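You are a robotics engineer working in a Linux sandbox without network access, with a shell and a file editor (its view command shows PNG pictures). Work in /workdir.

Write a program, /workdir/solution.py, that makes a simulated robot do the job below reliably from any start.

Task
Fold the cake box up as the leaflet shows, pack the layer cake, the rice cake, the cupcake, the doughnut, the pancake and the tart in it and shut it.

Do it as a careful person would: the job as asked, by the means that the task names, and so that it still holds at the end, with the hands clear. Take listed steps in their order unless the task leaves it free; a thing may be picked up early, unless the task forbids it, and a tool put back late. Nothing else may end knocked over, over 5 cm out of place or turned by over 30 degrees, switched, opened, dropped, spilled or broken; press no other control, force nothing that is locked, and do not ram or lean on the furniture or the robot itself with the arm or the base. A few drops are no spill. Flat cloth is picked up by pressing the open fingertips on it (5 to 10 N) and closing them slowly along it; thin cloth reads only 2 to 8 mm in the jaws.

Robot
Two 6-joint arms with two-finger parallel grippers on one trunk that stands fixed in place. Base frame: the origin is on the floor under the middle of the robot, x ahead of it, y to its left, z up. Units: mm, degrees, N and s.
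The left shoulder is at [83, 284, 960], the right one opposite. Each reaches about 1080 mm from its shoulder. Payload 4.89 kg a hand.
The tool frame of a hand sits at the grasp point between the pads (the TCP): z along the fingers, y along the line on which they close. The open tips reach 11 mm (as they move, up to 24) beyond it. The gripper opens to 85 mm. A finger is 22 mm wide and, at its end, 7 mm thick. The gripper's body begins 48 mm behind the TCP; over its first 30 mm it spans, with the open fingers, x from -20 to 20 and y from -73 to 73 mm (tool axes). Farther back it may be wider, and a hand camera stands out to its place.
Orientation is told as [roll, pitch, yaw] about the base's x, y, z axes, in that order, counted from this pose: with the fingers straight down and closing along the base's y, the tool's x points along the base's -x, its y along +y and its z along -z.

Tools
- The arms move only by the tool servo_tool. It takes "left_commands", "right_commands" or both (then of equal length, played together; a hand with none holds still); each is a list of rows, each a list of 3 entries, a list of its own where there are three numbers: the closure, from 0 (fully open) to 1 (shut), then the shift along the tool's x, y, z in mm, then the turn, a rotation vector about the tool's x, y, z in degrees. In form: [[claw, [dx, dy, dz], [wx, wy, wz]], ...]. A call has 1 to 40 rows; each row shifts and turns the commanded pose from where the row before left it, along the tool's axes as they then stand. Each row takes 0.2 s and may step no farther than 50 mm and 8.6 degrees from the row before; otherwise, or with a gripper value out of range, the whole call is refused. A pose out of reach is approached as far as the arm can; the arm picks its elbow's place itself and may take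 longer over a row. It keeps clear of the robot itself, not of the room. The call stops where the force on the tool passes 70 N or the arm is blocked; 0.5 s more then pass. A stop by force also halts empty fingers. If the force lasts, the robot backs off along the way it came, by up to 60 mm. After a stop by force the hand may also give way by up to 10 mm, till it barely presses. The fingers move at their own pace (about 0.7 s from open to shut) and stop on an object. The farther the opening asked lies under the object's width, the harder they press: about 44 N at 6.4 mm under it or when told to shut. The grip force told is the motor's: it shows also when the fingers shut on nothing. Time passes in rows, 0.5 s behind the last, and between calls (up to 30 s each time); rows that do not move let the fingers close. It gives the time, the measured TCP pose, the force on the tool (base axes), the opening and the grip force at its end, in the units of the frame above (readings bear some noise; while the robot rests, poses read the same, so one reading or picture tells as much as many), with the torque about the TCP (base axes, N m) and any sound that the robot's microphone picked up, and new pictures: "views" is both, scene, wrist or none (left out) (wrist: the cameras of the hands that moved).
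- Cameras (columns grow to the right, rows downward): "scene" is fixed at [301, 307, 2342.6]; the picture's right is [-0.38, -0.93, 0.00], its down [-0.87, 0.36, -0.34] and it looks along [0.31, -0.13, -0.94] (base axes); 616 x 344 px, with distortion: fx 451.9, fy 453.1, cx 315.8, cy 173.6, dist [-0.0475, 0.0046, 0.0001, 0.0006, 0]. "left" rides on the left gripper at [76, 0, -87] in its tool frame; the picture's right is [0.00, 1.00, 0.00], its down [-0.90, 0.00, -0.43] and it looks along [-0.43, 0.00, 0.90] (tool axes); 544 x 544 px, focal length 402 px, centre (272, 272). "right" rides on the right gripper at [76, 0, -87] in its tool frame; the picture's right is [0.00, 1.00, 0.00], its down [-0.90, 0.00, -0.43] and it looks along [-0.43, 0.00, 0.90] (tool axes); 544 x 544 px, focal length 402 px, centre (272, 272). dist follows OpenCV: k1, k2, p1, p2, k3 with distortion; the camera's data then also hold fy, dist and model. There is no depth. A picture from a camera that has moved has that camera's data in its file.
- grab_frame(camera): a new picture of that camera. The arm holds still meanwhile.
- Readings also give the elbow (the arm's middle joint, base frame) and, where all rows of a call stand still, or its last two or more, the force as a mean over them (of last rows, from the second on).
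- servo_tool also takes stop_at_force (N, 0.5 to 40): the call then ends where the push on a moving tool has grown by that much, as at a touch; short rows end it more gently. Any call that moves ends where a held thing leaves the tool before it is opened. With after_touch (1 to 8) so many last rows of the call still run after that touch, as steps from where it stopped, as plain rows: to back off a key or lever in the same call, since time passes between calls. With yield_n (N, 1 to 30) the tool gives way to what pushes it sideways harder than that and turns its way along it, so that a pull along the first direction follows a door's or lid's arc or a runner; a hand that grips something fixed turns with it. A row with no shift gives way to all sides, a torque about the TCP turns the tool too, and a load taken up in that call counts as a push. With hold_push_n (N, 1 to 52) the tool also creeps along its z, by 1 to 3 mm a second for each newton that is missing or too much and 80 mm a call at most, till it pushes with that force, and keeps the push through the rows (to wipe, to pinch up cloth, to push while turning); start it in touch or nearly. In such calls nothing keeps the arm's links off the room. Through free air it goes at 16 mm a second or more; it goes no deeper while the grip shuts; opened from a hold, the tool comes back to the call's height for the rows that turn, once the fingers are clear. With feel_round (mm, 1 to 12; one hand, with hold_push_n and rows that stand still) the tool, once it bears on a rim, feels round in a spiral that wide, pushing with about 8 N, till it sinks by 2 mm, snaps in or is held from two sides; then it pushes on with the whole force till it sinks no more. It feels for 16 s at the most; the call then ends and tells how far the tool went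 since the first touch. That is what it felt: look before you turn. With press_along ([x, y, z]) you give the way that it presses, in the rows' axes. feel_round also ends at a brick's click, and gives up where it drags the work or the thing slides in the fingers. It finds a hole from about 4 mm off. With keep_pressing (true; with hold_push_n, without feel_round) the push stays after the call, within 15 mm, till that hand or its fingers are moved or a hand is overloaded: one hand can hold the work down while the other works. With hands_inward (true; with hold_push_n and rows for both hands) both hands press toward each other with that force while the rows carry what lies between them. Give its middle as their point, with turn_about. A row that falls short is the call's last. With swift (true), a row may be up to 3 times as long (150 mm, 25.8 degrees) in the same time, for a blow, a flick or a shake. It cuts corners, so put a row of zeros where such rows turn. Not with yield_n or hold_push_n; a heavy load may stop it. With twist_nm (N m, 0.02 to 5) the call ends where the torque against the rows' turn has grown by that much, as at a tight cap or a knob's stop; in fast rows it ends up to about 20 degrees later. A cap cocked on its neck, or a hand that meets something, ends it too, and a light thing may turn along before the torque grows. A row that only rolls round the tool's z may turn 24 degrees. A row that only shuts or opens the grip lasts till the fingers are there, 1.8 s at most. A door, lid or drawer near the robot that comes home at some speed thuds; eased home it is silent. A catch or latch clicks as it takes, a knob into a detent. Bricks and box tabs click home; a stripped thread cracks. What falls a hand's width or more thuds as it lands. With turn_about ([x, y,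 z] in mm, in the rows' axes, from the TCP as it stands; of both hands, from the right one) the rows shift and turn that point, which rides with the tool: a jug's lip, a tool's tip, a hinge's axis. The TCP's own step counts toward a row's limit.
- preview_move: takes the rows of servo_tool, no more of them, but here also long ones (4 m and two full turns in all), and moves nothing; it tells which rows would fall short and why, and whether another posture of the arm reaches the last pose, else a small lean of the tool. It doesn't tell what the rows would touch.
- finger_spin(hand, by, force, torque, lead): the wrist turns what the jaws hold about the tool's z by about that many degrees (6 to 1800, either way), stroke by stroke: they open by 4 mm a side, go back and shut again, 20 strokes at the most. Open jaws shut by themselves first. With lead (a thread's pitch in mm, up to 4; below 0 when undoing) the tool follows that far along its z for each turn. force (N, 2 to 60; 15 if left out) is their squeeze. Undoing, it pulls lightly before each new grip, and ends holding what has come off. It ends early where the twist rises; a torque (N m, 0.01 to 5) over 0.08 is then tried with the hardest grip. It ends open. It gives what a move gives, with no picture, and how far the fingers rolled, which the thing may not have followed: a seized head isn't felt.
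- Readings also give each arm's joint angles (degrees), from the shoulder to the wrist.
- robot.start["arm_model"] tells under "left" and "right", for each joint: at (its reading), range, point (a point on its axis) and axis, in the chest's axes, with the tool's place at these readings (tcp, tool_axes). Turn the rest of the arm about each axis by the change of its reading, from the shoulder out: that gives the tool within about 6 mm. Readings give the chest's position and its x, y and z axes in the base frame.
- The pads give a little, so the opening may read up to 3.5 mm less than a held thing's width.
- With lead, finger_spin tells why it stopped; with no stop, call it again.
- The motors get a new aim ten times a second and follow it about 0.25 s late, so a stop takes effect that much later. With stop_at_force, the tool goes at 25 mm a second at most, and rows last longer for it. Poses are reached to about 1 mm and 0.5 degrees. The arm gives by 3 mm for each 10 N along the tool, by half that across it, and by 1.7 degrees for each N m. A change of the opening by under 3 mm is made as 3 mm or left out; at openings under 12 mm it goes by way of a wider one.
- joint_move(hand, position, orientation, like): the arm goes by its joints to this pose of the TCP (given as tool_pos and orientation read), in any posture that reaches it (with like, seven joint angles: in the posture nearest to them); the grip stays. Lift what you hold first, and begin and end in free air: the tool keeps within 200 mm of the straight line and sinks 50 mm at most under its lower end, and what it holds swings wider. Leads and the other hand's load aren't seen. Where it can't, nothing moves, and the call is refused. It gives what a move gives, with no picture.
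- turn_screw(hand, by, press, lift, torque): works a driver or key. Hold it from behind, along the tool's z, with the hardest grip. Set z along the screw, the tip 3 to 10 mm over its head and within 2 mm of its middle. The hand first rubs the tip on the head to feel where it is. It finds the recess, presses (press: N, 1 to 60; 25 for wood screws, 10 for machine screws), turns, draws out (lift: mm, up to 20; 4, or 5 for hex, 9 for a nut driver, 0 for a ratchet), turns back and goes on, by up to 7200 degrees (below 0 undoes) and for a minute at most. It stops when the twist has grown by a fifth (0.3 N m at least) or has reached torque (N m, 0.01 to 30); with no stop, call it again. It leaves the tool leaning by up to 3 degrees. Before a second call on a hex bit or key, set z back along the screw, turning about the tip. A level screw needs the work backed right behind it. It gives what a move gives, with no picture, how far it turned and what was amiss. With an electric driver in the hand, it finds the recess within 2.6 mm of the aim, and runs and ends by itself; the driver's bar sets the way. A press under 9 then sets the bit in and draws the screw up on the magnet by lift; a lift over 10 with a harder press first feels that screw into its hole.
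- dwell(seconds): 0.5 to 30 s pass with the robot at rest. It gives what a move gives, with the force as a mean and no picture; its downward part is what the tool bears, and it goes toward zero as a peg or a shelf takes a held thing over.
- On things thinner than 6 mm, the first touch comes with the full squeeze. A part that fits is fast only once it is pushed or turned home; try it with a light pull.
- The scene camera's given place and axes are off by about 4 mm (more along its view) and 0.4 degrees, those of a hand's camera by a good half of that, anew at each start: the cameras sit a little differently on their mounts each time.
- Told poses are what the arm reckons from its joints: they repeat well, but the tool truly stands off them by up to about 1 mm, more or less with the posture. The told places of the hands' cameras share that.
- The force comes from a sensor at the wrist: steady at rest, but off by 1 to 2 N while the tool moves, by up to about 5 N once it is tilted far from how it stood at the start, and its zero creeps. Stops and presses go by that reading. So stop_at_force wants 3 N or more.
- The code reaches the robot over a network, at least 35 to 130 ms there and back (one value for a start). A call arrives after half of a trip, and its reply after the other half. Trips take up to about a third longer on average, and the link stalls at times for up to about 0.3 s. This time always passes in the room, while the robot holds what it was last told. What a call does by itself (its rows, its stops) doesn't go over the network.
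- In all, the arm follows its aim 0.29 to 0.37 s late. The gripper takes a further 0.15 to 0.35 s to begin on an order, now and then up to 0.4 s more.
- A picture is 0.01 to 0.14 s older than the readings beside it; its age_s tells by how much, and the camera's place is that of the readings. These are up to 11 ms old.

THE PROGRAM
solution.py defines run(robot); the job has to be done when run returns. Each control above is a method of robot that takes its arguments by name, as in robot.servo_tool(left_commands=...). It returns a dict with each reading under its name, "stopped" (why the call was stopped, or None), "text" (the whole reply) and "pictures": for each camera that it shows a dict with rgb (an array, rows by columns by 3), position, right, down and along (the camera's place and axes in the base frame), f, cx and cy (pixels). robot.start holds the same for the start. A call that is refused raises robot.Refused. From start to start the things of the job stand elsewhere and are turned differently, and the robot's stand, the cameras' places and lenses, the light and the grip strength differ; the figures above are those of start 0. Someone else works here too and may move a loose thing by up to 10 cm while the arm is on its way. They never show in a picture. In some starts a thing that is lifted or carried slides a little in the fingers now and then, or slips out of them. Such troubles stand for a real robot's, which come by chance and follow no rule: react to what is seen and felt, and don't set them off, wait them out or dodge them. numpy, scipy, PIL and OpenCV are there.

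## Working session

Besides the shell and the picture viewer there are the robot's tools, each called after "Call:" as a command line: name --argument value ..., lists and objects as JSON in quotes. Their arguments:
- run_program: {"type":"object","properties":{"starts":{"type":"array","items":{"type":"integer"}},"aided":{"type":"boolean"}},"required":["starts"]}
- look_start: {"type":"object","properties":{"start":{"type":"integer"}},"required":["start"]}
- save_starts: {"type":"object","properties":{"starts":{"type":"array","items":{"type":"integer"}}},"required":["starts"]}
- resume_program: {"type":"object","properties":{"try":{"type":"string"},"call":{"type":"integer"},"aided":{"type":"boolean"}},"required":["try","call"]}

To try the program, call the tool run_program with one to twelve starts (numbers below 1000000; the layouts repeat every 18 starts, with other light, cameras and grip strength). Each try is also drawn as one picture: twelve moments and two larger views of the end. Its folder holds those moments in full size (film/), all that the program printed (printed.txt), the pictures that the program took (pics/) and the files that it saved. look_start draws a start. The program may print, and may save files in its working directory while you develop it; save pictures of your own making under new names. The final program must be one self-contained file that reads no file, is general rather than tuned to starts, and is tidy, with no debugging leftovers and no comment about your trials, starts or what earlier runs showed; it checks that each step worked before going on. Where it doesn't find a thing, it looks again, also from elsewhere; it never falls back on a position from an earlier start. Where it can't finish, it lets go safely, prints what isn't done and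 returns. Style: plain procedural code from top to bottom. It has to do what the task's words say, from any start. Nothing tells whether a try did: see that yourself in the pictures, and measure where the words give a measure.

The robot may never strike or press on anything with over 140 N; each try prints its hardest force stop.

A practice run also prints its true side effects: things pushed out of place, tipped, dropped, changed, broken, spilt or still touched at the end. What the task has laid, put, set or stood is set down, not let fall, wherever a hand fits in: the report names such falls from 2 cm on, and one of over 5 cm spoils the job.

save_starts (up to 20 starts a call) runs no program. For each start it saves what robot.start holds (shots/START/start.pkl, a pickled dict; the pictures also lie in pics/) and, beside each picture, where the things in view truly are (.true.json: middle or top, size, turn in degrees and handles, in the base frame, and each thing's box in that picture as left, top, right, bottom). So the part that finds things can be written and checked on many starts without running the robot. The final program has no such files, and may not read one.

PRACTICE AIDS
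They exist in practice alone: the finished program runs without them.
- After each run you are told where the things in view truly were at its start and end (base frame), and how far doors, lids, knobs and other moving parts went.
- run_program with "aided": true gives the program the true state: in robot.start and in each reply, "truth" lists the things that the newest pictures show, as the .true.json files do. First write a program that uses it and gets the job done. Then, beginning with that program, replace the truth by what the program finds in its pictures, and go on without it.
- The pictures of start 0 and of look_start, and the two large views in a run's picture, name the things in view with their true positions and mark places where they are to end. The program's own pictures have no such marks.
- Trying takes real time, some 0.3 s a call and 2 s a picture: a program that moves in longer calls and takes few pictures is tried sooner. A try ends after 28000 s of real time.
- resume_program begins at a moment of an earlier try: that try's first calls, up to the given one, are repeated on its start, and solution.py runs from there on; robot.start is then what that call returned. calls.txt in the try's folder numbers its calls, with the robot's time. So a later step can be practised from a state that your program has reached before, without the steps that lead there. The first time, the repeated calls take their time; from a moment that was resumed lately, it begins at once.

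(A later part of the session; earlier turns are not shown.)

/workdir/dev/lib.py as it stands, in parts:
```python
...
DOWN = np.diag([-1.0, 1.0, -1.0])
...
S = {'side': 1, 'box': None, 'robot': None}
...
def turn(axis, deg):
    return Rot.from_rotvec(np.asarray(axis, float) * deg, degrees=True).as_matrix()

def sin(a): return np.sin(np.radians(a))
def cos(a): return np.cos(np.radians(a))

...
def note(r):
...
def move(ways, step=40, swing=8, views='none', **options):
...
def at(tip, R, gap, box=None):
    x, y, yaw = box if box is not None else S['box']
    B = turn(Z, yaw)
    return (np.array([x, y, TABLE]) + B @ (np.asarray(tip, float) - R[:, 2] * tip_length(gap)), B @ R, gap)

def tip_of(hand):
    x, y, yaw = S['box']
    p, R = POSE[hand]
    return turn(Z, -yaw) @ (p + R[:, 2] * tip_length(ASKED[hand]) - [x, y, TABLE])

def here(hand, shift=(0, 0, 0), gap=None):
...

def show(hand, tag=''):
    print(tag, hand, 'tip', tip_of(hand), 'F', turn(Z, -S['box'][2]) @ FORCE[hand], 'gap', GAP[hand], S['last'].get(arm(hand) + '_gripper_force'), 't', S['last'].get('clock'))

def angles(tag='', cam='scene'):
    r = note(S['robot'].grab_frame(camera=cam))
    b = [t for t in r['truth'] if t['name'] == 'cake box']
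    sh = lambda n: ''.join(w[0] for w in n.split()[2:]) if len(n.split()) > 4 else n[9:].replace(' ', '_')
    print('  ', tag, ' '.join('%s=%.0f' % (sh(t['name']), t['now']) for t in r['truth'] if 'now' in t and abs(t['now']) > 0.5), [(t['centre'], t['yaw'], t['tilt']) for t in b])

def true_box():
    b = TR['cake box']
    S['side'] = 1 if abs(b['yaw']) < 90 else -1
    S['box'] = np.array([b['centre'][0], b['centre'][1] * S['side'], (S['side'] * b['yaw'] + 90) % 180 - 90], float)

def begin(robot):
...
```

```bash
cd /workdir && ls -la . dev runs && cat dev/lib.py
```

```text
.:
total 44
drwxr-xr-x  7 agent agent  4096 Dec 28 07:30 .
drwxr-xr-x 22 root  root   4096 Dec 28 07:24 ..
drwxr-xr-x  2 agent agent  4096 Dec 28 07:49 dev
drwxr-xr-x  2 agent agent  4096 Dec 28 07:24 pics
drwxr-xr-x 15 agent agent  4096 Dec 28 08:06 runs
drwxr-xr-x 20 agent agent  4096 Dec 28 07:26 shots
-rw-r--r--  1 agent agent 10591 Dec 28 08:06 solution.py
drwxr-xr-x  3 agent agent  4096 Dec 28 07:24 start0

dev:
total 44
drwxr-xr-x 2 agent agent 4096 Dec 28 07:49 .
drwxr-xr-x 7 agent agent 4096 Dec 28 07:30 ..
-rw-r--r-- 1 agent agent 2401 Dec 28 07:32 base.py
-rw-r--r-- 1 agent agent 1041 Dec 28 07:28 geom.py
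-rw-r--r-- 1 agent agent  971 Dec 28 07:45 handrect.py
-rw-r--r-- 1 agent agent 1549 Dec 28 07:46 lay.py
-rw-r--r-- 1 agent agent 4909 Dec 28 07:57 lib.py
-rw-r--r-- 1 agent agent  972 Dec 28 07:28 rect.py
-rw-r--r-- 1 agent agent 5244 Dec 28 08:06 steps.py

runs:
total 60
drwxr-xr-x 15 agent agent 4096 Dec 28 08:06 .
drwxr-xr-x  7 agent agent 4096 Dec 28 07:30 ..
drwxr-xr-x  3 agent agent 4096 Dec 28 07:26 002_start1
drwxr-xr-x  4 agent agent 4096 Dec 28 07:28 003_start0
drwxr-xr-x  4 agent agent 4096 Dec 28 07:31 004_start0
drwxr-xr-x  4 agent agent 4096 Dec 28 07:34 005_start0
drwxr-xr-x  4 agent agent 4096 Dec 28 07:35 006_start0
drwxr-xr-x  4 agent agent 4096 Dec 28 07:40 007_start0
drwxr-xr-x  4 agent agent 4096 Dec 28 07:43 008_start0
drwxr-xr-x  4 agent agent 4096 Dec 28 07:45 009_start0
drwxr-xr-x  4 agent agent 4096 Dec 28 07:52 010_start0
drwxr-xr-x  4 agent agent 4096 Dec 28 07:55 011_start0
drwxr-xr-x  4 agent agent 4096 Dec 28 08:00 012_start0
drwxr-xr-x  4 agent agent 4096 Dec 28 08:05 013_start0
drwxr-xr-x  4 agent agent 4096 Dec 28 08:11 014_start0
import numpy as np, cv2, pickle
from scipy.spatial.transform import Rotation as Rot
np.set_printoptions(precision=1, suppress=True, linewidth=200)

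TABLE = 740.0
DOWN = np.diag([-1.0, 1.0, -1.0])
X, Y, Z = np.eye(3)
S = {'side': 1, 'box': None, 'robot': None}
POSE, AIM, FORCE, GAP, ASKED = {}, {}, {}, {}, {'F': 85.0, 'L': 85.0}
TR = {}

def turn(axis, deg):
    return Rot.from_rotvec(np.asarray(axis, float) * deg, degrees=True).as_matrix()

def sin(a): return np.sin(np.radians(a))
def cos(a): return np.cos(np.radians(a))

def arm(hand):
    return 'right' if (hand == 'F') == (S['side'] > 0) else 'left'

def note(r):
    m = np.array([1.0, S['side'], 1.0])
    for hand in 'FL':
        a = arm(hand)
        if a + '_tool_pos' in r:
            R = Rot.from_euler('xyz', r[a + '_orientation'], degrees=True).as_matrix() @ DOWN
            POSE[hand] = (m * r[a + '_tool_pos'], m[:, None] * R * m)
            FORCE[hand] = m * r[a + '_wrist_force']
            GAP[hand] = r[a + '_opening']
    for t in r.get('truth') or []:
        TR[t['name'].replace('cake box ', '')] = t
    for l in r['text'].split('\n'):
        if not l.startswith(('stopped in row', 'left_', 'right_', 'clock', 'chest', 'left joints', 'right joints', 'taken')) or (l.startswith('stopped') and 'as was asked' not in l):
            print('   !', l[:200])
    S['last'] = r
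    return r

def tip_length(gap):
    return np.interp(gap, [0, 10, 21, 32, 42.5, 53, 64.4, 75, 85.3], [23.7, 24.1, 24.1, 23.5, 22.4, 20.5, 17.9, 14.8, 11.0])

def rows_of(start, ways, step, swing):
    (p0, Ra), rows, s = start, [], S['side']
    for p1, Rb, gap in ways:
        w = Rot.from_matrix(Ra.T @ Rb).as_rotvec(degrees=True)
        n = int(max(1, np.ceil(np.linalg.norm(p1 - p0) / step), np.ceil(np.linalg.norm(w) / swing)))
        for i in range(n):
            d = (Ra @ turn(w, i / n)).T @ (p1 - p0) / n
            rows.append([float(np.clip(1 - gap / 85.3, 0, 1)), (d * [1, s, 1]).tolist(), (w / n * [s, 1, s]).tolist()])
        p0, Ra = p1, Rb
    return rows

def move(ways, step=40, swing=8, views='none', **options):
    rows = {h: rows_of(AIM[h], w, step, swing) for h, w in ways.items()}
    n = max(map(len, rows.values()))
    for h in rows:
        rows[h] += [[rows[h][-1][0], [0, 0, 0], [0, 0, 0]]] * (n - len(rows[h]))
        ASKED[h] = ways[h][-1][2]
    if 'press_along' in options:
        options['press_along'] = ((AIM[next(iter(ways))][1].T @ options['press_along']) * [1, S['side'], 1]).tolist()
    for i in range(0, n, 40):
        r = note(S['robot'].servo_tool(**{arm(h) + '_commands': rows[h][i:i + 40] for h in rows}, views=views if i + 40 >= n else 'none', **options))
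        short = r['stopped'] or 'out of reach' in r['text']
        if short:
            break
    for h in ways:
        AIM[h] = ways[h][-1][:2]
        if short:
            AIM[h] = POSE[h]
        elif 'hold_push_n' in options:
            AIM[h] = (POSE[h][0] - FORCE[h] / 2.7, AIM[h][1])
        elif np.linalg.norm(FORCE[h]) < 2.0 and np.linalg.norm(AIM[h][0] - POSE[h][0]) > 1.5:
            AIM[h] = POSE[h]
    if r['stopped'] and 'left the tool' in r['stopped']:
        return move({h: w[-1:] for h, w in ways.items()}, step, swing, views, **options)
    return r

def at(tip, R, gap, box=None):
    x, y, yaw = box if box is not None else S['box']
    B = turn(Z, yaw)
    return (np.array([x, y, TABLE]) + B @ (np.asarray(tip, float) - R[:, 2] * tip_length(gap)), B @ R, gap)

def tip_of(hand):
    x, y, yaw = S['box']
    p, R = POSE[hand]
    return turn(Z, -yaw) @ (p + R[:, 2] * tip_length(ASKED[hand]) - [x, y, TABLE])

def here(hand, shift=(0, 0, 0), gap=None):
    return (AIM[hand][0] + shift, AIM[hand][1], ASKED[hand] if gap is None else gap)

def show(hand, tag=''):
    print(tag, hand, 'tip', tip_of(hand), 'F', turn(Z, -S['box'][2]) @ FORCE[hand], 'gap', GAP[hand], S['last'].get(arm(hand) + '_gripper_force'), 't', S['last'].get('clock'))

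def angles(tag='', cam='scene'):
    r = note(S['robot'].grab_frame(camera=cam))
    b = [t for t in r['truth'] if t['name'] == 'cake box']
    sh = lambda n: ''.join(w[0] for w in n.split()[2:]) if len(n.split()) > 4 else n[9:].replace(' ', '_')
    print('  ', tag, ' '.join('%s=%.0f' % (sh(t['name']), t['now']) for t in r['truth'] if 'now' in t and abs(t['now']) > 0.5), [(t['centre'], t['yaw'], t['tilt']) for t in b])

def true_box():
    b = TR['cake box']
    S['side'] = 1 if abs(b['yaw']) < 90 else -1
    S['box'] = np.array([b['centre'][0], b['centre'][1] * S['side'], (S['side'] * b['yaw'] + 90) % 180 - 90], float)

def begin(robot):
    S['robot'] = robot
    note(robot.start)
    if 'cake box' not in TR:
        note(robot.grab_frame(camera='scene'))
    true_box()
    note(robot.start)
    for h in 'FL':
        ASKED[h] = GAP[h] if GAP[h] > 2 else 0
        AIM[h] = (POSE[h][0] - FORCE[h] / 2.7 * (np.linalg.norm(FORCE[h]) > 3), POSE[h][1])
```

```bash
cd /workdir && cat dev/steps.py && diff <(cat dev/lib.py dev/steps.py) solution.py
```

```text
END = {'F': -1, 'L': 1}

def leaning(hand, lean, spin=0):
    return turn(X, -END[hand] * lean) @ turn(Z, -END[hand] * spin) @ DOWN

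def slide(goal):
    spots = {'F': (-20, -60), 'L': (-20, 220)}
    R = {h: leaning(h, 15) for h in 'FL'}
    move({h: [at((*spots[h], 120), R[h], 0), at((*spots[h], 12), R[h], 0)] for h in 'FL'})
    z = {}
    for h in 'FL':
        move({h: [at((*spots[h], -2), R[h], 0)]}, step=3, stop_at_force=4)
        z[h] = tip_of(h)[2] - 7
    start = S['box']
    n = int(max(np.linalg.norm(goal[:2] - start[:2]) / 10, abs(goal[2] - start[2]) / 2, 1))
    move({h: [at((*spots[h], z[h]), R[h], 0, start + (goal - start) * k) for k in [0, 0, *np.linspace(0, 1, n + 1)]] for h in 'FL'})
    S['box'] = goal
    show('F', 'slid'); show('L')
    move({h: [here(h, (0, 0, 15)), here(h, (0, 0, 100))] for h in 'FL'})

def hold(hand, x, y, lean=30, push=40):
    R = leaning(hand, lean, 90)
    move({hand: [at((x, y, 110), R, 30), at((x, y, 20), R, 30)]})
    move({hand: [at((x, y, 2), R, 30)]}, step=3, stop_at_force=4)
    move({hand: [here(hand)] * 6}, hold_push_n=push, keep_pressing=True, press_along=-Z)
    show(hand, 'hold')

def let_go(hand):
    move({hand: [here(hand, (0, 0, 25)), here(hand, (0, 0, 110))]})

def find_edge(hand, edge, out, R, gap, face):
    outside = edge + out * (face + 6)
    move({hand: [at(outside + 70 * Z, R, gap), at(outside + 8 * Z, R, gap)]})
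    move({hand: [at(outside - 2 * Z, R, gap)]}, step=2, stop_at_force=4)
    low = tip_of(hand)[2] + 0.3
    move({hand: [at(outside - 12 * out + low * Z, R, gap)]}, step=1, stop_at_force=4)
    miss = (tip_of(hand) - edge) @ out - face
    print('edge miss %.1f low %.1f' % (miss, low))
    return miss, low

def fold(hand, hinge, out, length, final, R, gap=0, face=11, wait=5):
    hinge, out = np.array([*hinge, 0.0]), np.array([*out, 0.0])
    miss, low = find_edge(hand, hinge + out * length, out, R, gap, face)
    hinge = hinge + out * miss
    heel = 7 * abs(R[2, 1])

    def arc(a):
        lap = np.interp(a, [0, 30, 80], [0, 0, 9])
        press = np.interp(a, [0, 25, 60, 90], [6.5, 6.5, 2.5, 2.5])
        if a <= 90:
            return at(hinge + out * (length * cos(a) + 1.5 * sin(a) + face - press) + Z * (low + length * sin(a) - lap), R, gap)
        r = length - 10
        return at(hinge + out * (r * cos(a) + 1.5 * sin(a) + face - press) + Z * (heel + 0.5 + r * sin(a) - 1.5 * cos(a)), R, gap)

    move({hand: [arc(a) for a in [0, 0, 0, *range(2, 26, 3), 25, 25]]}); show(hand, '25')
    move({hand: [arc(a) for a in [*np.arange(30, final, 6), final]]})
    note(S['robot'].dwell(seconds=wait)); show(hand, 'final'); angles()
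    move({hand: [arc(a) for a in np.linspace(final, final * 0.5, 6)] + [at(hinge + out * (length * 0.4 + face) + 70 * Z, R, gap)]}); angles()

def fold_ear(hand, sx, sy, final):
    def spot(a, z=14, off=0):
        d = np.array([-sx * sin(a), sy * cos(a), 0])
        n = np.array([sx * cos(a), sy * sin(a), 0])
        reach = max(11 * abs(n[0]) + 7 * abs(n[1]), 8 * abs(n[0]) + 13 * abs(n[1]))
        return at(np.array([sx * 96.5, sy * 78.2, z]) + 36 * d + (1.5 + reach + off) * n, leaning(hand, np.interp(a, [0, 60], [12, 0])), 0)
    move({hand: [spot(0, 75, 20), spot(0, 14, 20)]})
    move({hand: [spot(a) for a in [*range(0, final, 10), final, final]]}); angles()
    move({hand: [spot(a) for a in np.linspace(final, 65, 6)] + [spot(65, 75)]}); angles()

def sides_and_ears():
    hold('L', 0, 25)
    for sx in (-1, 1):
        fold('F', (sx * 96.5, -30), (sx, 0), 48.2, 138, leaning('F', 20 if sx > 0 else 0))
    for sx in (1, -1):
        fold_ear('F', sx, -1, 158)
    let_go('L')
    move({'L': [at((0, 200, 120), DOWN, 0)]})
    hold('F', 0, -10)
    for sx in (1, -1):
        fold_ear('L', sx, 1, 158)
    let_go('F')
    move({'F': [at((0, -200, 120), DOWN, 0)]})

def chain(a1, a23, d):
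    way = lambda a: np.array([0, -cos(a), sin(a)])
    return np.array([0, -81.5, 1.5]) + 48 * way(a1) + 7 * way(a1 + a23 / 2) + d * way(a1 + a23) + 1.5 * way(a1 + a23 - 90)

def straddle(y, z, gap, lean):
    return at(np.array([0, y + gap / 2 * cos(lean), z + gap / 2 * sin(lean)]), leaning('F', lean), gap)

def raise_front():
    hold('L', 0, 25)
    miss, low = find_edge('F', np.array([0, -183.0, 0]), -Y, DOWN, 0, 7)
    def arc(a1, a23, press, lap):
        if a1 + a23 <= 90:
            return at(chain(a1, a23, 46.5) + Y * (press - 7 - miss) + Z * (low - lap), DOWN, 0)
        return at(chain(a1, a23, 46.5 - lap) + Y * (press - 7 - miss), DOWN, 0)
    move({'F': [arc(0, a, 6.5, 0) for a in [0, 0, 0, *range(2, 33, 3), 32, 32]]}); show('F', '32'); angles()
    move({'F': [arc(a, 32 + a / 3, 6.5 - a / 7, a / 9) for a in range(3, 46, 3)]}); show('F', '45'); angles()
    move({'F': [arc(a, 32 + a / 3, 0, 5 + (a - 45) / 3) for a in range(48, 91, 3)]}); show('F', '90'); angles()

def roll_front():
    move({'F': [straddle(-62 - g, 68, g, 0) for g in (5, 10, 15, 20, 25, 30, 35)]}); show('F', 'open'); angles()
    for y, z, gap, lean in ((-88, 44, 35, 35), (-84.5, 36, 35, 35), (-84.5, 30, 35, 10), (-84, 20, 22, 0), (-83.5, 18, 15, 0), (-83, 18, 10, 0)):
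        move({'F': [straddle(y, z, gap, lean)] * 3}, step=4, swing=4); show('F', (y, z, gap, lean)); angles()
219a220,234
> 
> def run(robot):
>     begin(robot)
>     slide(np.array([705., 15, 0])); angles('slid')
>     true_box()
>     slide(np.array([705., 15, 0])); angles('slid')
>     true_box()
>     move({'F': [at((0, -200, 120), DOWN, 0)]})
>     sides_and_ears()
>     angles('end')
>     true_box()
>     raise_front()
>     roll_front()
>     move({'F': [straddle(-90, 18, 30, 0)] * 4}); angles('open')
>     move({'F': [straddle(-90, 80, 30, 0)]}, views='both'); angles('up')
```

```bash
cd /workdir && cat runs/014_start0/printed.txt; cat runs/014_start0/calls.txt | cut -c1-150; ls runs/014_start0 runs/014_start0/film
```

```text
slid F tip [-16.9 -60.9   3.5] F [ 5.7 -2.4 12.4] gap 0.0 34.6 t 12.5
 L tip [-18.2 220.    3. ] F [ 4.5 -0.4 12.7] gap 0.0 34.4 t 12.5
   slid  [([735.0, 15.0, 742.0], 6.0, 0)]
slid F tip [-16.9 -60.1   3.6] F [ 6.4 -0.5 10. ] gap 0.0 34.7 t 21.2
 L tip [-18.1 219.9   3. ] F [ 2.9 -2.2 15.7] gap 0.0 33.9 t 21.2
   slid  [([719.0, 16.0, 742.0], 4.0, 0)]
hold L tip [ 1.3 25.   7.2] F [-6.1  2.1 39. ] gap 31.7 6.6 t 31.6
edge miss -1.0 low -0.9
25 F tip [-148.1  -31.1   18.4] F [-9.7 -2.  -0.6] gap 0.0 34.3 t 42.7
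final F tip [-78.  -30.3  28.3] F [-3.7 -0.8  2.7] gap 0.0 33.7 t 52.9
    left_side=136 lbe=-3 [([723.0, 17.0, 741.0], 4.0, 0)]
    lbe=-1 [([723.0, 17.0, 741.0], 4.0, 0)]
edge miss 3.4 low 1.9
25 F tip [148.1 -29.3  21.7] F [ 0.2 -0.4 -0.5] gap 0.0 34.5 t 65.0
final F tip [ 81.3 -29.7  29.6] F [-0.1 -0.5 -0.3] gap 0.0 34.6 t 75.1
    right_side=3 left_side=79 lbe=-1 [([722.0, 16.0, 741.0], 3.0, 0)]
    right_side=3 left_side=79 lbe=-1 [([722.0, 16.0, 741.0], 3.0, 0)]
    right_side=3 left_side=79 lbe=-1 [([722.0, 16.0, 741.0], 3.0, 0)]
    left_side=79 lbe=-1 right_side=3 [([722.0, 16.0, 741.0], 3.0, 0)]
    lfe=157 left_side=76 lbe=-1 right_side=3 [([722.0, 16.0, 741.0], 3.0, 0)]
    lfe=82 left_side=76 lbe=-1 right_side=3 [([722.0, 16.0, 741.0], 3.0, 0)]
   ! stopped in row 3 (left hand): the held thing left the tool; the commanded pose is now the measured one
hold F tip [  0.3 -10.5   7.6] F [-10.2  -3.6  40.9] gap 31.7 10.4 t 110.2
    right_side=3 lfe=82 left_side=76 [([722.0, 16.0, 741.0], 3.0, 0)]
    lfe=82 left_side=76 right_side=3 [([722.0, 16.0, 741.0], 3.0, 0)]
    lbe=159 left_side=74 lfe=82 right_side=3 [([723.0, 17.0, 741.0], 3.0, 0)]
    lbe=84 lfe=82 left_side=74 right_side=3 [([723.0, 17.0, 741.0], 3.0, 0)]
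   ! stopped in row 3 (right hand): the held thing left the tool; the commanded pose is now the measured one
   end lbe=84 left_side=74 lfe=82 [([723.0, 16.0, 742.0], 3.0, 0)]
hold L tip [ 0.5 25.8  7.5] F [-5.2  2.5 40.1] gap 31.7 6.4 t 143.3
edge miss -2.1 low 0.7
32 F tip [   0.7 -179.9   28.3] F [  1.4 -11.8   2.5] gap 0.0 35.0 t 154.4
    inner_wall=12 wall_top=13 front_wall=4 lbe=84 left_side=74 lfe=82 right_side=3 [([723.0, 17.0, 741.0], 3.0, 0)]
45 F tip [  -0.4 -122.6   82.9] F [ 0.   0.  -0.2] gap 0.0 35.4 t 158.2
    lbe=84 wall_top=3 left_side=74 inner_wall=-2 lfe=82 right_side=3 [([723.0, 17.0, 741.0], 3.0, 0)]
90 F tip [ -0.2 -59.8  68.9] F [ 0.   0.  -0.4] gap 0.0 35.1 t 162.0
    lbe=84 lfe=82 left_side=74 wall_top=3 right_side=3 inner_wall=-2 [([723.0, 17.0, 741.0], 3.0, 0)]
open F tip [  0.3 -79.   67.7] F [0.8 0.8 0.2] gap 34.9 0.0 t 164.3
    lbe=84 lfe=82 left_side=74 inner_wall=-2 right_side=3 [([723.0, 17.0, 741.0], 3.0, 0)]
(-88, 44, 35, 35) F tip [  0.1 -73.7  53.7] F [-1.3 -0.9 -0.7] gap 34.9 0.1 t 167.3
    wall_top=3 lfe=82 lbe=84 inner_wall=-2 left_side=74 right_side=3 [([724.0, 17.0, 741.0], 3.0, 0)]
(-84.5, 36, 35, 35) F tip [ -0.4 -70.3  45.2] F [-1.3 -0.6 -1.1] gap 34.9 0.1 t 169.1
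    wall_top=3 lfe=82 lbe=84 inner_wall=-2 left_side=74 right_side=3 [([724.0, 17.0, 741.0], 3.0, 0)]
(-84.5, 30, 35, 10) F tip [ -0.4 -67.   32.3] F [ 0.1 -0.  -0.3] gap 34.9 0.0 t 171.8
    lfe=82 lbe=84 inner_wall=-2 left_side=74 right_side=3 [([724.0, 17.0, 741.0], 3.0, 0)]
(-84, 20, 22, 0) F tip [  0.2 -72.6  19.6] F [ 0.1 -0.1  0.2] gap 21.6 0.1 t 173.6
    wall_top=3 lfe=82 lbe=84 inner_wall=-2 left_side=74 right_side=3 [([724.0, 17.0, 741.0], 3.0, 0)]
(-83.5, 18, 15, 0) F tip [  0.1 -76.5  17.1] F [ 0.9  0.5 -0.3] gap 14.8 0.0 t 175.1
    wall_top=3 lfe=82 lbe=84 inner_wall=-2 left_side=74 right_side=3 [([724.0, 17.0, 741.0], 3.0, 0)]
(-83, 18, 10, 0) F tip [  0.  -77.9  17.5] F [0.3 0.5 0.1] gap 9.7 0.0 t 176.5
    wall_top=3 lfe=82 lbe=84 inner_wall=-2 left_side=74 right_side=3 [([724.0, 17.0, 741.0], 3.0, 0)]
   open wall_top=3 lfe=82 lbe=84 inner_wall=-2 left_side=74 right_side=3 [([724.0, 17.0, 741.0], 3.0, 0)]
   up lbe=84 lfe=82 left_side=74 wall_top=3 right_side=3 inner_wall=-2 [([724.0, 17.0, 741.0], 3.0, 0)]
1 4.9 s servo_tool
2 6.7 s servo_tool
3 8.3 s servo_tool
4 12.5 s servo_tool
5 14.0 s servo_tool
6 14.1 s grab_frame
7 15.8 s servo_tool
8 17.5 s servo_tool
9 19.3 s servo_tool
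10 21.2 s servo_tool
11 22.7 s servo_tool
12 22.8 s grab_frame
13 24.4 s servo_tool
14 27.9 s servo_tool
15 29.7 s servo_tool
16 31.6 s servo_tool
17 34.9 s servo_tool
18 36.6 s servo_tool
19 39.4 s servo_tool
20 42.7 s servo_tool
21 47.3 s servo_tool
22 52.9 s dwell
23 53.0 s grab_frame
24 55.1 s servo_tool
25 55.2 s grab_frame
26 57.9 s servo_tool
27 59.9 s servo_tool
28 61.6 s servo_tool
29 65.0 s servo_tool
30 69.5 s servo_tool
31 75.1 s dwell
32 75.2 s grab_frame
33 77.3 s servo_tool
34 77.4 s grab_frame
35 79.2 s servo_tool
36 83.5 s servo_tool
37 83.6 s grab_frame
38 85.9 s servo_tool
39 86.0 s grab_frame
40 88.4 s servo_tool
41 92.9 s servo_tool
42 93.0 s grab_frame
43 95.3 s servo_tool
44 95.4 s grab_frame
45 96.6 s servo_tool
46 97.7 s servo_tool
47 101.1 s servo_tool
48 105.8 s servo_tool
49 107.7 s servo_tool
50 110.2 s servo_tool
51 113.1 s servo_tool
52 117.4 s servo_tool
53 117.5 s grab_frame
54 119.8 s servo_tool
55 119.9 s grab_frame
56 122.2 s servo_tool
57 126.6 s servo_tool
58 126.7 s grab_frame
59 129.0 s servo_tool
60 129.1 s grab_frame
61 130.3 s servo_tool
62 131.4 s servo_tool
63 134.7 s servo_tool
64 134.8 s grab_frame
65 139.4 s servo_tool
66 141.3 s servo_tool
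67 143.3 s servo_tool
68 145.7 s servo_tool
69 147.5 s servo_tool
70 150.4 s servo_tool
71 154.4 s servo_tool
72 154.5 s grab_frame
73 158.2 s servo_tool
74 158.3 s grab_frame
75 162.0 s servo_tool
76 162.1 s grab_frame
77 164.3 s servo_tool
78 164.4 s grab_frame
79 167.3 s servo_tool
80 167.4 s grab_frame
81 169.1 s servo_tool
82 169.2 s grab_frame
83 171.8 s servo_tool
84 171.9 s grab_frame
85 173.6 s servo_tool
86 173.7 s grab_frame
87 175.1 s servo_tool
88 175.2 s grab_frame
89 176.5 s servo_tool
90 176.6 s grab_frame
91 178.1 s servo_tool
92 178.2 s grab_frame
93 179.4 s servo_tool
94 179.5 s grab_frame
runs/014_start0:
calls.txt
film
film.png
pics
printed.txt
solution.py

runs/014_start0/film:
00_0s.png
01_19s.png
02_53s.png
03_70s.png
04_84s.png
05_93s.png
06_117s.png
07_129s.png
08_154s.png
09_167s.png
10_177s.png
11_180s.png
```

View /workdir/start0/pics/000_scene.png

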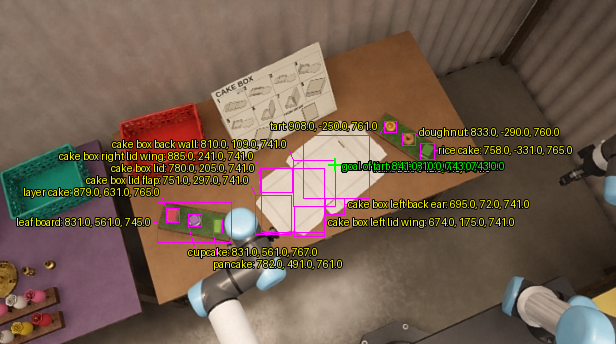

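```bash
cd /workdir
cat > dev/steps.py <<'E'

END = {'F': -1, 'L': 1}

def leaning(hand, lean, spin=0, ahead=0):
    return turn(Y, -ahead) @ turn(X, -END[hand] * lean) @ turn(Z, -END[hand] * spin) @ DOWN

def heel(R):
    return 11 * abs(R[2, 0]) + 7 * abs(R[2, 1])

def lowest(R):
    return -np.sign(R[2, 0].round(3)) * 11 * R[:, 0] - np.sign(R[2, 1].round(3)) * 7 * R[:, 1]

def slide(goal):
    start = S['box']
    spots = {'F': np.array([95.0, -152, 0]), 'L': np.array([84.0, 294, 0])}
    R = {'F': leaning('F', 12, 0, 25), 'L': leaning('L', 0, 0, 25)}
    off = {'F': 14 * X - 4 * Y, 'L': 14 * X + 4 * Y}
    spot = lambda h, z, k=1, box=None: at(spots[h] + k * off[h] + z * Z - lowest(R[h]), R[h], 0, box)
    move({h: [spot(h, 120), spot(h, 8)] for h in 'FL'})
    z = {}
    for h in 'FL':
        move({h: [spot(h, -6)]}, step=3, stop_at_force=4)
        z[h] = tip_of(h)[2] - heel(R[h]) - 1
    print(z)
    n = int(max(np.linalg.norm(goal[:2] - start[:2]) / 10, abs(goal[2] - start[2]) / 2, 1))
    move({h: [spot(h, z[h], 0, start + (goal - start) * k) for k in [0, 0, *np.linspace(0, 1, n + 1), 1]] for h in 'FL'}, step=15)
    S['box'] = goal
    show('F', 'slid'); show('L')
    move({h: [spot(h, 3), spot(h, 120)] for h in 'FL'})

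def hold(hand, x, y, lean=30, push=40):
    R = leaning(hand, lean, 90)
    move({hand: [at((x, y, 110), R, 30), at((x, y, 20), R, 30)]})
    move({hand: [at((x, y, 2), R, 30)]}, step=3, stop_at_force=4)
    move({hand: [here(hand)] * 6}, hold_push_n=push, keep_pressing=True, press_along=-Z)
    show(hand, 'hold')

def let_go(hand):
    move({hand: [here(hand, (0, 0, 25)), here(hand, (0, 0, 110))]})

def aside(hand):
    move({hand: [at((0, END[hand] * 220 + 50, 150), DOWN, 0)]})

def force_of(hand):
    return turn(Z, -S['box'][2]) @ FORCE[hand]

def pry(hand, hinge, out, length, R, face, press=8):
    outside = hinge + out * (length + face + 7)
    move({hand: [at(outside + 70 * Z, R, 0)]})
    for attempt in range(4):
        move({hand: [at(outside + 8 * Z, R, 0)]})
        move({hand: [at(outside - 8 * Z, R, 0)]}, step=3, stop_at_force=4)
        low = tip_of(hand)[2]
        free = force_of(hand)
        move({hand: [at(outside - 14 * out + low * Z, R, 0)]}, step=1.5, stop_at_force=4)
        miss = (tip_of(hand) - hinge) @ out - face - length
        arc = lambda a, p=press: at(hinge + out * (miss + length * cos(a) + 1.5 * sin(a) + face - p) + Z * (low + length * sin(a)), R, 0)
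        move({hand: [arc(a) for a in [0, 0, 0, 0, 3, 8, 14, 20, 26, 32, 32, 32]]})
        push = (force_of(hand) - free) @ out
        print('pry miss %.1f low %.1f push %.1f' % (miss, low, push)); show(hand); angles()
        outside = hinge + out * (length + face + 7 + miss)
        move({hand: [arc(32, 0), at(outside + 22 * Z, R, 0)]})
        if push > 4:
            return miss, low

def fold(hand, hinge, out, length, final, R, face=11, wait=5):
    hinge, out = np.array([*hinge, 0.0]), np.array([*out, 0.0])
    miss, low = pry(hand, hinge, out, length, R, face)
    angles('rest')
    hinge = hinge + out * miss

    def arc(a):
        press = np.interp(a, [10, 25, 60, 90], [5.5, 5.5, 2.5, 2.5])
        if a <= 90:
            return at(hinge + out * (length * cos(a) + 1.5 * sin(a) + face - press) + Z * (max(low, heel(R)) + length * (sin(a) - sin(11))), R, 0)
        r = length - 10
        return at(hinge + out * (r * cos(a) + 1.5 * sin(a) + face - press) + Z * (heel(R) + 0.5 + r * sin(a) - 1.5 * cos(a)), R, 0)

    move({hand: [at(hinge + out * (length + face + 5) + Z * max(low, heel(R)), R, 0)] + [arc(a) for a in [11, 11, 11, *np.arange(14, final, 6), final]]})
    note(S['robot'].dwell(seconds=wait)); show(hand, 'final'); angles()
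    move({hand: [arc(a) for a in np.linspace(final, final * 0.5, 6)] + [at(hinge + out * (length * 0.4 + face) + 70 * Z, R, 0)]}); angles()

def fold_ear(hand, sx, sy, final):
    def spot(a, z=14, off=0):
        d = np.array([-sx * sin(a), sy * cos(a), 0])
        n = np.array([sx * cos(a), sy * sin(a), 0])
        reach = max(11 * abs(n[0]) + 7 * abs(n[1]), 8 * abs(n[0]) + 13 * abs(n[1]))
        return at(np.array([sx * 96.5, sy * 78.2, z]) + 36 * d + (1.5 + reach + off) * n, leaning(hand, np.interp(a, [0, 60], [12, 0])), 0)
    move({hand: [spot(0, 75, 20), spot(0, 14, 20)]})
    move({hand: [spot(a) for a in [*range(0, final, 10), final, final]]}); angles()
    move({hand: [spot(a) for a in np.linspace(final, 65, 6)] + [spot(65, 75)]}); angles()

def sides_and_ears():
    aside('L')
    hold('F', 0, -25)
    for sx in (-1, 1):
        fold('L', (sx * 96.5, 35), (sx, 0), 48.2, 145, DOWN)
    for sx in (1, -1):
        fold_ear('L', sx, 1, 162)
    let_go('F')
    aside('F')
    hold('L', 0, 25)
    for sx in (1, -1):
        fold_ear('F', sx, -1, 162)

def chain(a1, a23, d):
    way = lambda a: np.array([0, -cos(a), sin(a)])
    return np.array([0, -81.5, 1.5]) + 48 * way(a1) + 7 * way(a1 + a23 / 2) + d * way(a1 + a23) + 1.5 * way(a1 + a23 - 90)

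def straddle(y, z, gap, lean):
    return at(np.array([0, y + gap / 2 * cos(lean), z + gap / 2 * sin(lean)]), leaning('F', lean), gap)
E
cat > dev/run1.py <<'E'

def run(robot):
    begin(robot)
    slide(np.array([662., 15, 0])); angles('slid')
    true_box()
    sides_and_ears()
    angles('end')
E
cat dev/lib.py dev/steps.py dev/run1.py > solution.py
```

```text
(no output)
```

Call:
run_program --starts '[0]' --aided true

```text
start 0: the program ran to its end; ended at 148 s after 75 calls; force stops 0; side effects: kuih box is still touched; picture: runs/015_start0/film.png
truly, at the start (base frame, mm): cake box middle [842.0, 8.0, 741.0], turned 17.0 degrees; layer cake middle [879.0, 631.0, 765.0], turned 155.0 degrees; cake box inside top [841.0, 10.0, 743.0], turned 17.0 degrees; rice cake middle [758.0, -331.0, 765.0], turned -52.0 degrees; cupcake middle [831.0, 561.0, 767.0], turned 143.0 degrees; doughnut middle [833.0, -290.0, 760.0], turned -64.0 degrees; pancake middle [782.0, 491.0, 761.0], turned 158.0 degrees; tart middle [908.0, -250.0, 761.0], turned -49.0 degrees; cake box lid flap middle [751.0, 297.0, 741.0], turned to 0.0 degrees (shut 90.0, open 0.0); cake box left lid wing middle [674.0, 175.0, 741.0], turned to 0.0 degrees (shut 90.0, open 0.0); cake box lid middle [780.0, 205.0, 741.0], turned to 0.0 degrees (shut 90.0, open 0.0); leaf board middle [831.0, 561.0, 745.0], turned 148.0 degrees; cake box right lid wing middle [885.0, 241.0, 741.0], turned to 0.0 degrees (shut 90.0, open 0.0); cake box left back ear middle [695.0, 72.0, 741.0], turned to 0.0 degrees (shut 90.0, open 0.0); cake box back wall middle [810.0, 109.0, 741.0], turned to -0.0 degrees (shut 90.0, open 0.0)
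truly, at the end (base frame, mm): cake box middle [664.0, 5.0, 741.0], turned 2.0 degrees; layer cake middle [879.0, 631.0, 765.0], turned 155.0 degrees; cake box inside top [664.0, 7.0, 743.0], turned 2.0 degrees; rice cake middle [758.0, -331.0, 765.0], turned -52.0 degrees; cupcake middle [831.0, 561.0, 767.0], turned 143.0 degrees; doughnut middle [833.0, -290.0, 760.0], turned -64.0 degrees; pancake middle [782.0, 491.0, 761.0], turned 158.0 degrees; tart middle [908.0, -250.0, 761.0], turned -49.0 degrees; cake box left front ear middle [593.0, -78.0, 771.0], turned to 84.6 degrees (shut 90.0, open 0.0); cake box back wall middle [661.0, 111.0, 741.0], turned to 0.0 degrees (shut 90.0, open 0.0); cake box right back ear middle [737.0, 88.0, 771.0], turned to 85.5 degrees (shut 90.0, open 0.0); cake box left back ear middle [586.0, 86.0, 771.0], turned to 80.4 degrees (shut 90.0, open 0.0); cake box right side middle [766.0, 8.0, 765.0], turned to 77.8 degrees (shut 90.0, open 0.0); cake box left side middle [562.0, 2.0, 765.0], turned to 77.3 degrees (shut 90.0, open 0.0); cake box front wall middle [667.0, -100.0, 742.0], turned to -0.0 degrees (shut 90.0, open 0.0); cake box wall top middle [668.0, -128.0, 742.0], turned to 0.0 degrees (shut 90.0, open 0.0)
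truly, parts that move: cake box lid flap turns from 90 (shut) to 0 (open) degrees: 0 at the start, 0 to 0 on the way, 0 at the end; cake box left lid wing turns from 90 (shut) to 0 (open) degrees: 0 at the start, 0 to 0 on the way, 0 at the end; cake box lid turns from 90 (shut) to 0 (open) degrees: 0 at the start, 0 to 0 on the way, -0 at the end; cake box right lid wing turns from 90 (shut) to 0 (open) degrees: 0 at the start, 0 to 0 on the way, 0 at the end; cake box left back ear turns from 90 (shut) to 0 (open) degrees: 0 at the start, -13.9 to 153.6 on the way, 80.4 at the end; cake box back wall turns from 90 (shut) to 0 (open) degrees: -0 at the start, -0 to -0 on the way, 0 at the end; cake box right front ear turns from 90 (shut) to 0 (open) degrees: -0 at the start, -14.1 to 155.4 on the way, 84 at the end; cake box inner wall turns from 90 (shut) to 0 (open) degrees: 0 at the start, 0 to 0.1 on the way, 0.1 at the end
{'F': np.float64(-1.287175412557633), 'L': np.float64(-1.1281645714849953)}
slid F tip [ 104.2 -144.9    5.7] F [ 3.3 -0.7  1.6] gap 0.0 34.6 t 13.9
 L tip [ 93.8 294.6   4.6] F [3.4 1.1 1.1] gap 0.0 34.4 t 13.9
   slid  [([664.0, 6.0, 742.0], 0.0, 0)]
hold F tip [  0.9 -24.4   7.5] F [-6.4 -0.6 39.1] gap 31.7 6.8 t 24.4
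pry miss -0.4 low -7.9 push 11.8
 L tip [-144.7   36.3   17.4] F [-11.9   4.1   1.9] gap 0.0 34.1 t 36.2
    left_side=32 [([667.0, 5.0, 741.0], 0.0, 0)]
   rest left_side=12 [([667.0, 5.0, 741.0], 0.0, 0)]
final L tip [-75.2  35.1  26. ] F [-4.6  0.7  6.5] gap 0.0 33.5 t 49.2
    left_side=141 lbe=-14 lfe=-14 [([667.0, 5.0, 741.0], -1.0, 0)]
     [([668.0, 5.0, 741.0], -1.0, 0)]
pry miss 3.9 low 0.0 push 0.1
 L tip [145.   35.7  25.5] F [-0.1  0.6 -1.1] gap 0.0 34.7 t 62.4
    left_side=82 [([666.0, 5.0, 741.0], 0.0, 0)]
pry miss 1.8 low -0.1 push 1.0
 L tip [143.2  35.7  25.6] F [ 0.4 -0.5 -0.6] gap 0.0 34.3 t 71.8
    left_side=82 [([664.0, 5.0, 741.0], 1.0, 0)]
pry miss -0.5 low 0.0 push 12.4
 L tip [145.   37.   27.3] F [12.   2.4  0.8] gap 0.0 33.7 t 81.3
    right_side=35 left_side=82 [([663.0, 5.0, 741.0], 2.0, 0)]
   rest right_side=13 left_side=82 [([663.0, 5.0, 741.0], 2.0, 0)]
final L tip [76.3 35.  26.3] F [ 6.2 -1.5  5.4] gap 0.0 33.9 t 94.3
    right_side=141 rbe=-14 rfe=-14 left_side=82 [([663.0, 5.0, 741.0], 2.0, 0)]
    right_side=82 left_side=82 [([663.0, 5.0, 741.0], 2.0, 0)]
    rbe=162 right_side=78 left_side=82 [([663.0, 5.0, 741.0], 2.0, 0)]
    rbe=86 right_side=78 left_side=82 [([663.0, 5.0, 741.0], 2.0, 0)]
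    lbe=154 right_side=78 rbe=86 [([663.0, 5.0, 741.0], 2.0, 0)]
    lbe=80 right_side=78 left_side=79 [([663.0, 5.0, 741.0], 2.0, 0)]
   ! stopped in row 3 (right hand): the held thing left the tool; the commanded pose is now the measured one
hold L tip [ 1.3 25.3  7.4] F [-5.9 -0.8 39. ] gap 31.7 7.0 t 128.7
    right_side=78 rbe=86 lbe=80 left_side=79 [([664.0, 5.0, 741.0], 2.0, 0)]
    rfe=84 rbe=86 lbe=80 right_side=78 left_side=79 [([664.0, 5.0, 741.0], 2.0, 0)]
    left_side=77 rbe=86 lbe=80 right_side=78 rfe=84 [([664.0, 5.0, 741.0], 2.0, 0)]
    lfe=85 rbe=86 lbe=80 right_side=78 left_side=77 [([664.0, 5.0, 741.0], 2.0, 0)]
   end lfe=85 rbe=86 lbe=80 right_side=78 left_side=77 [([664.0, 5.0, 741.0], 2.0, 0)]
```

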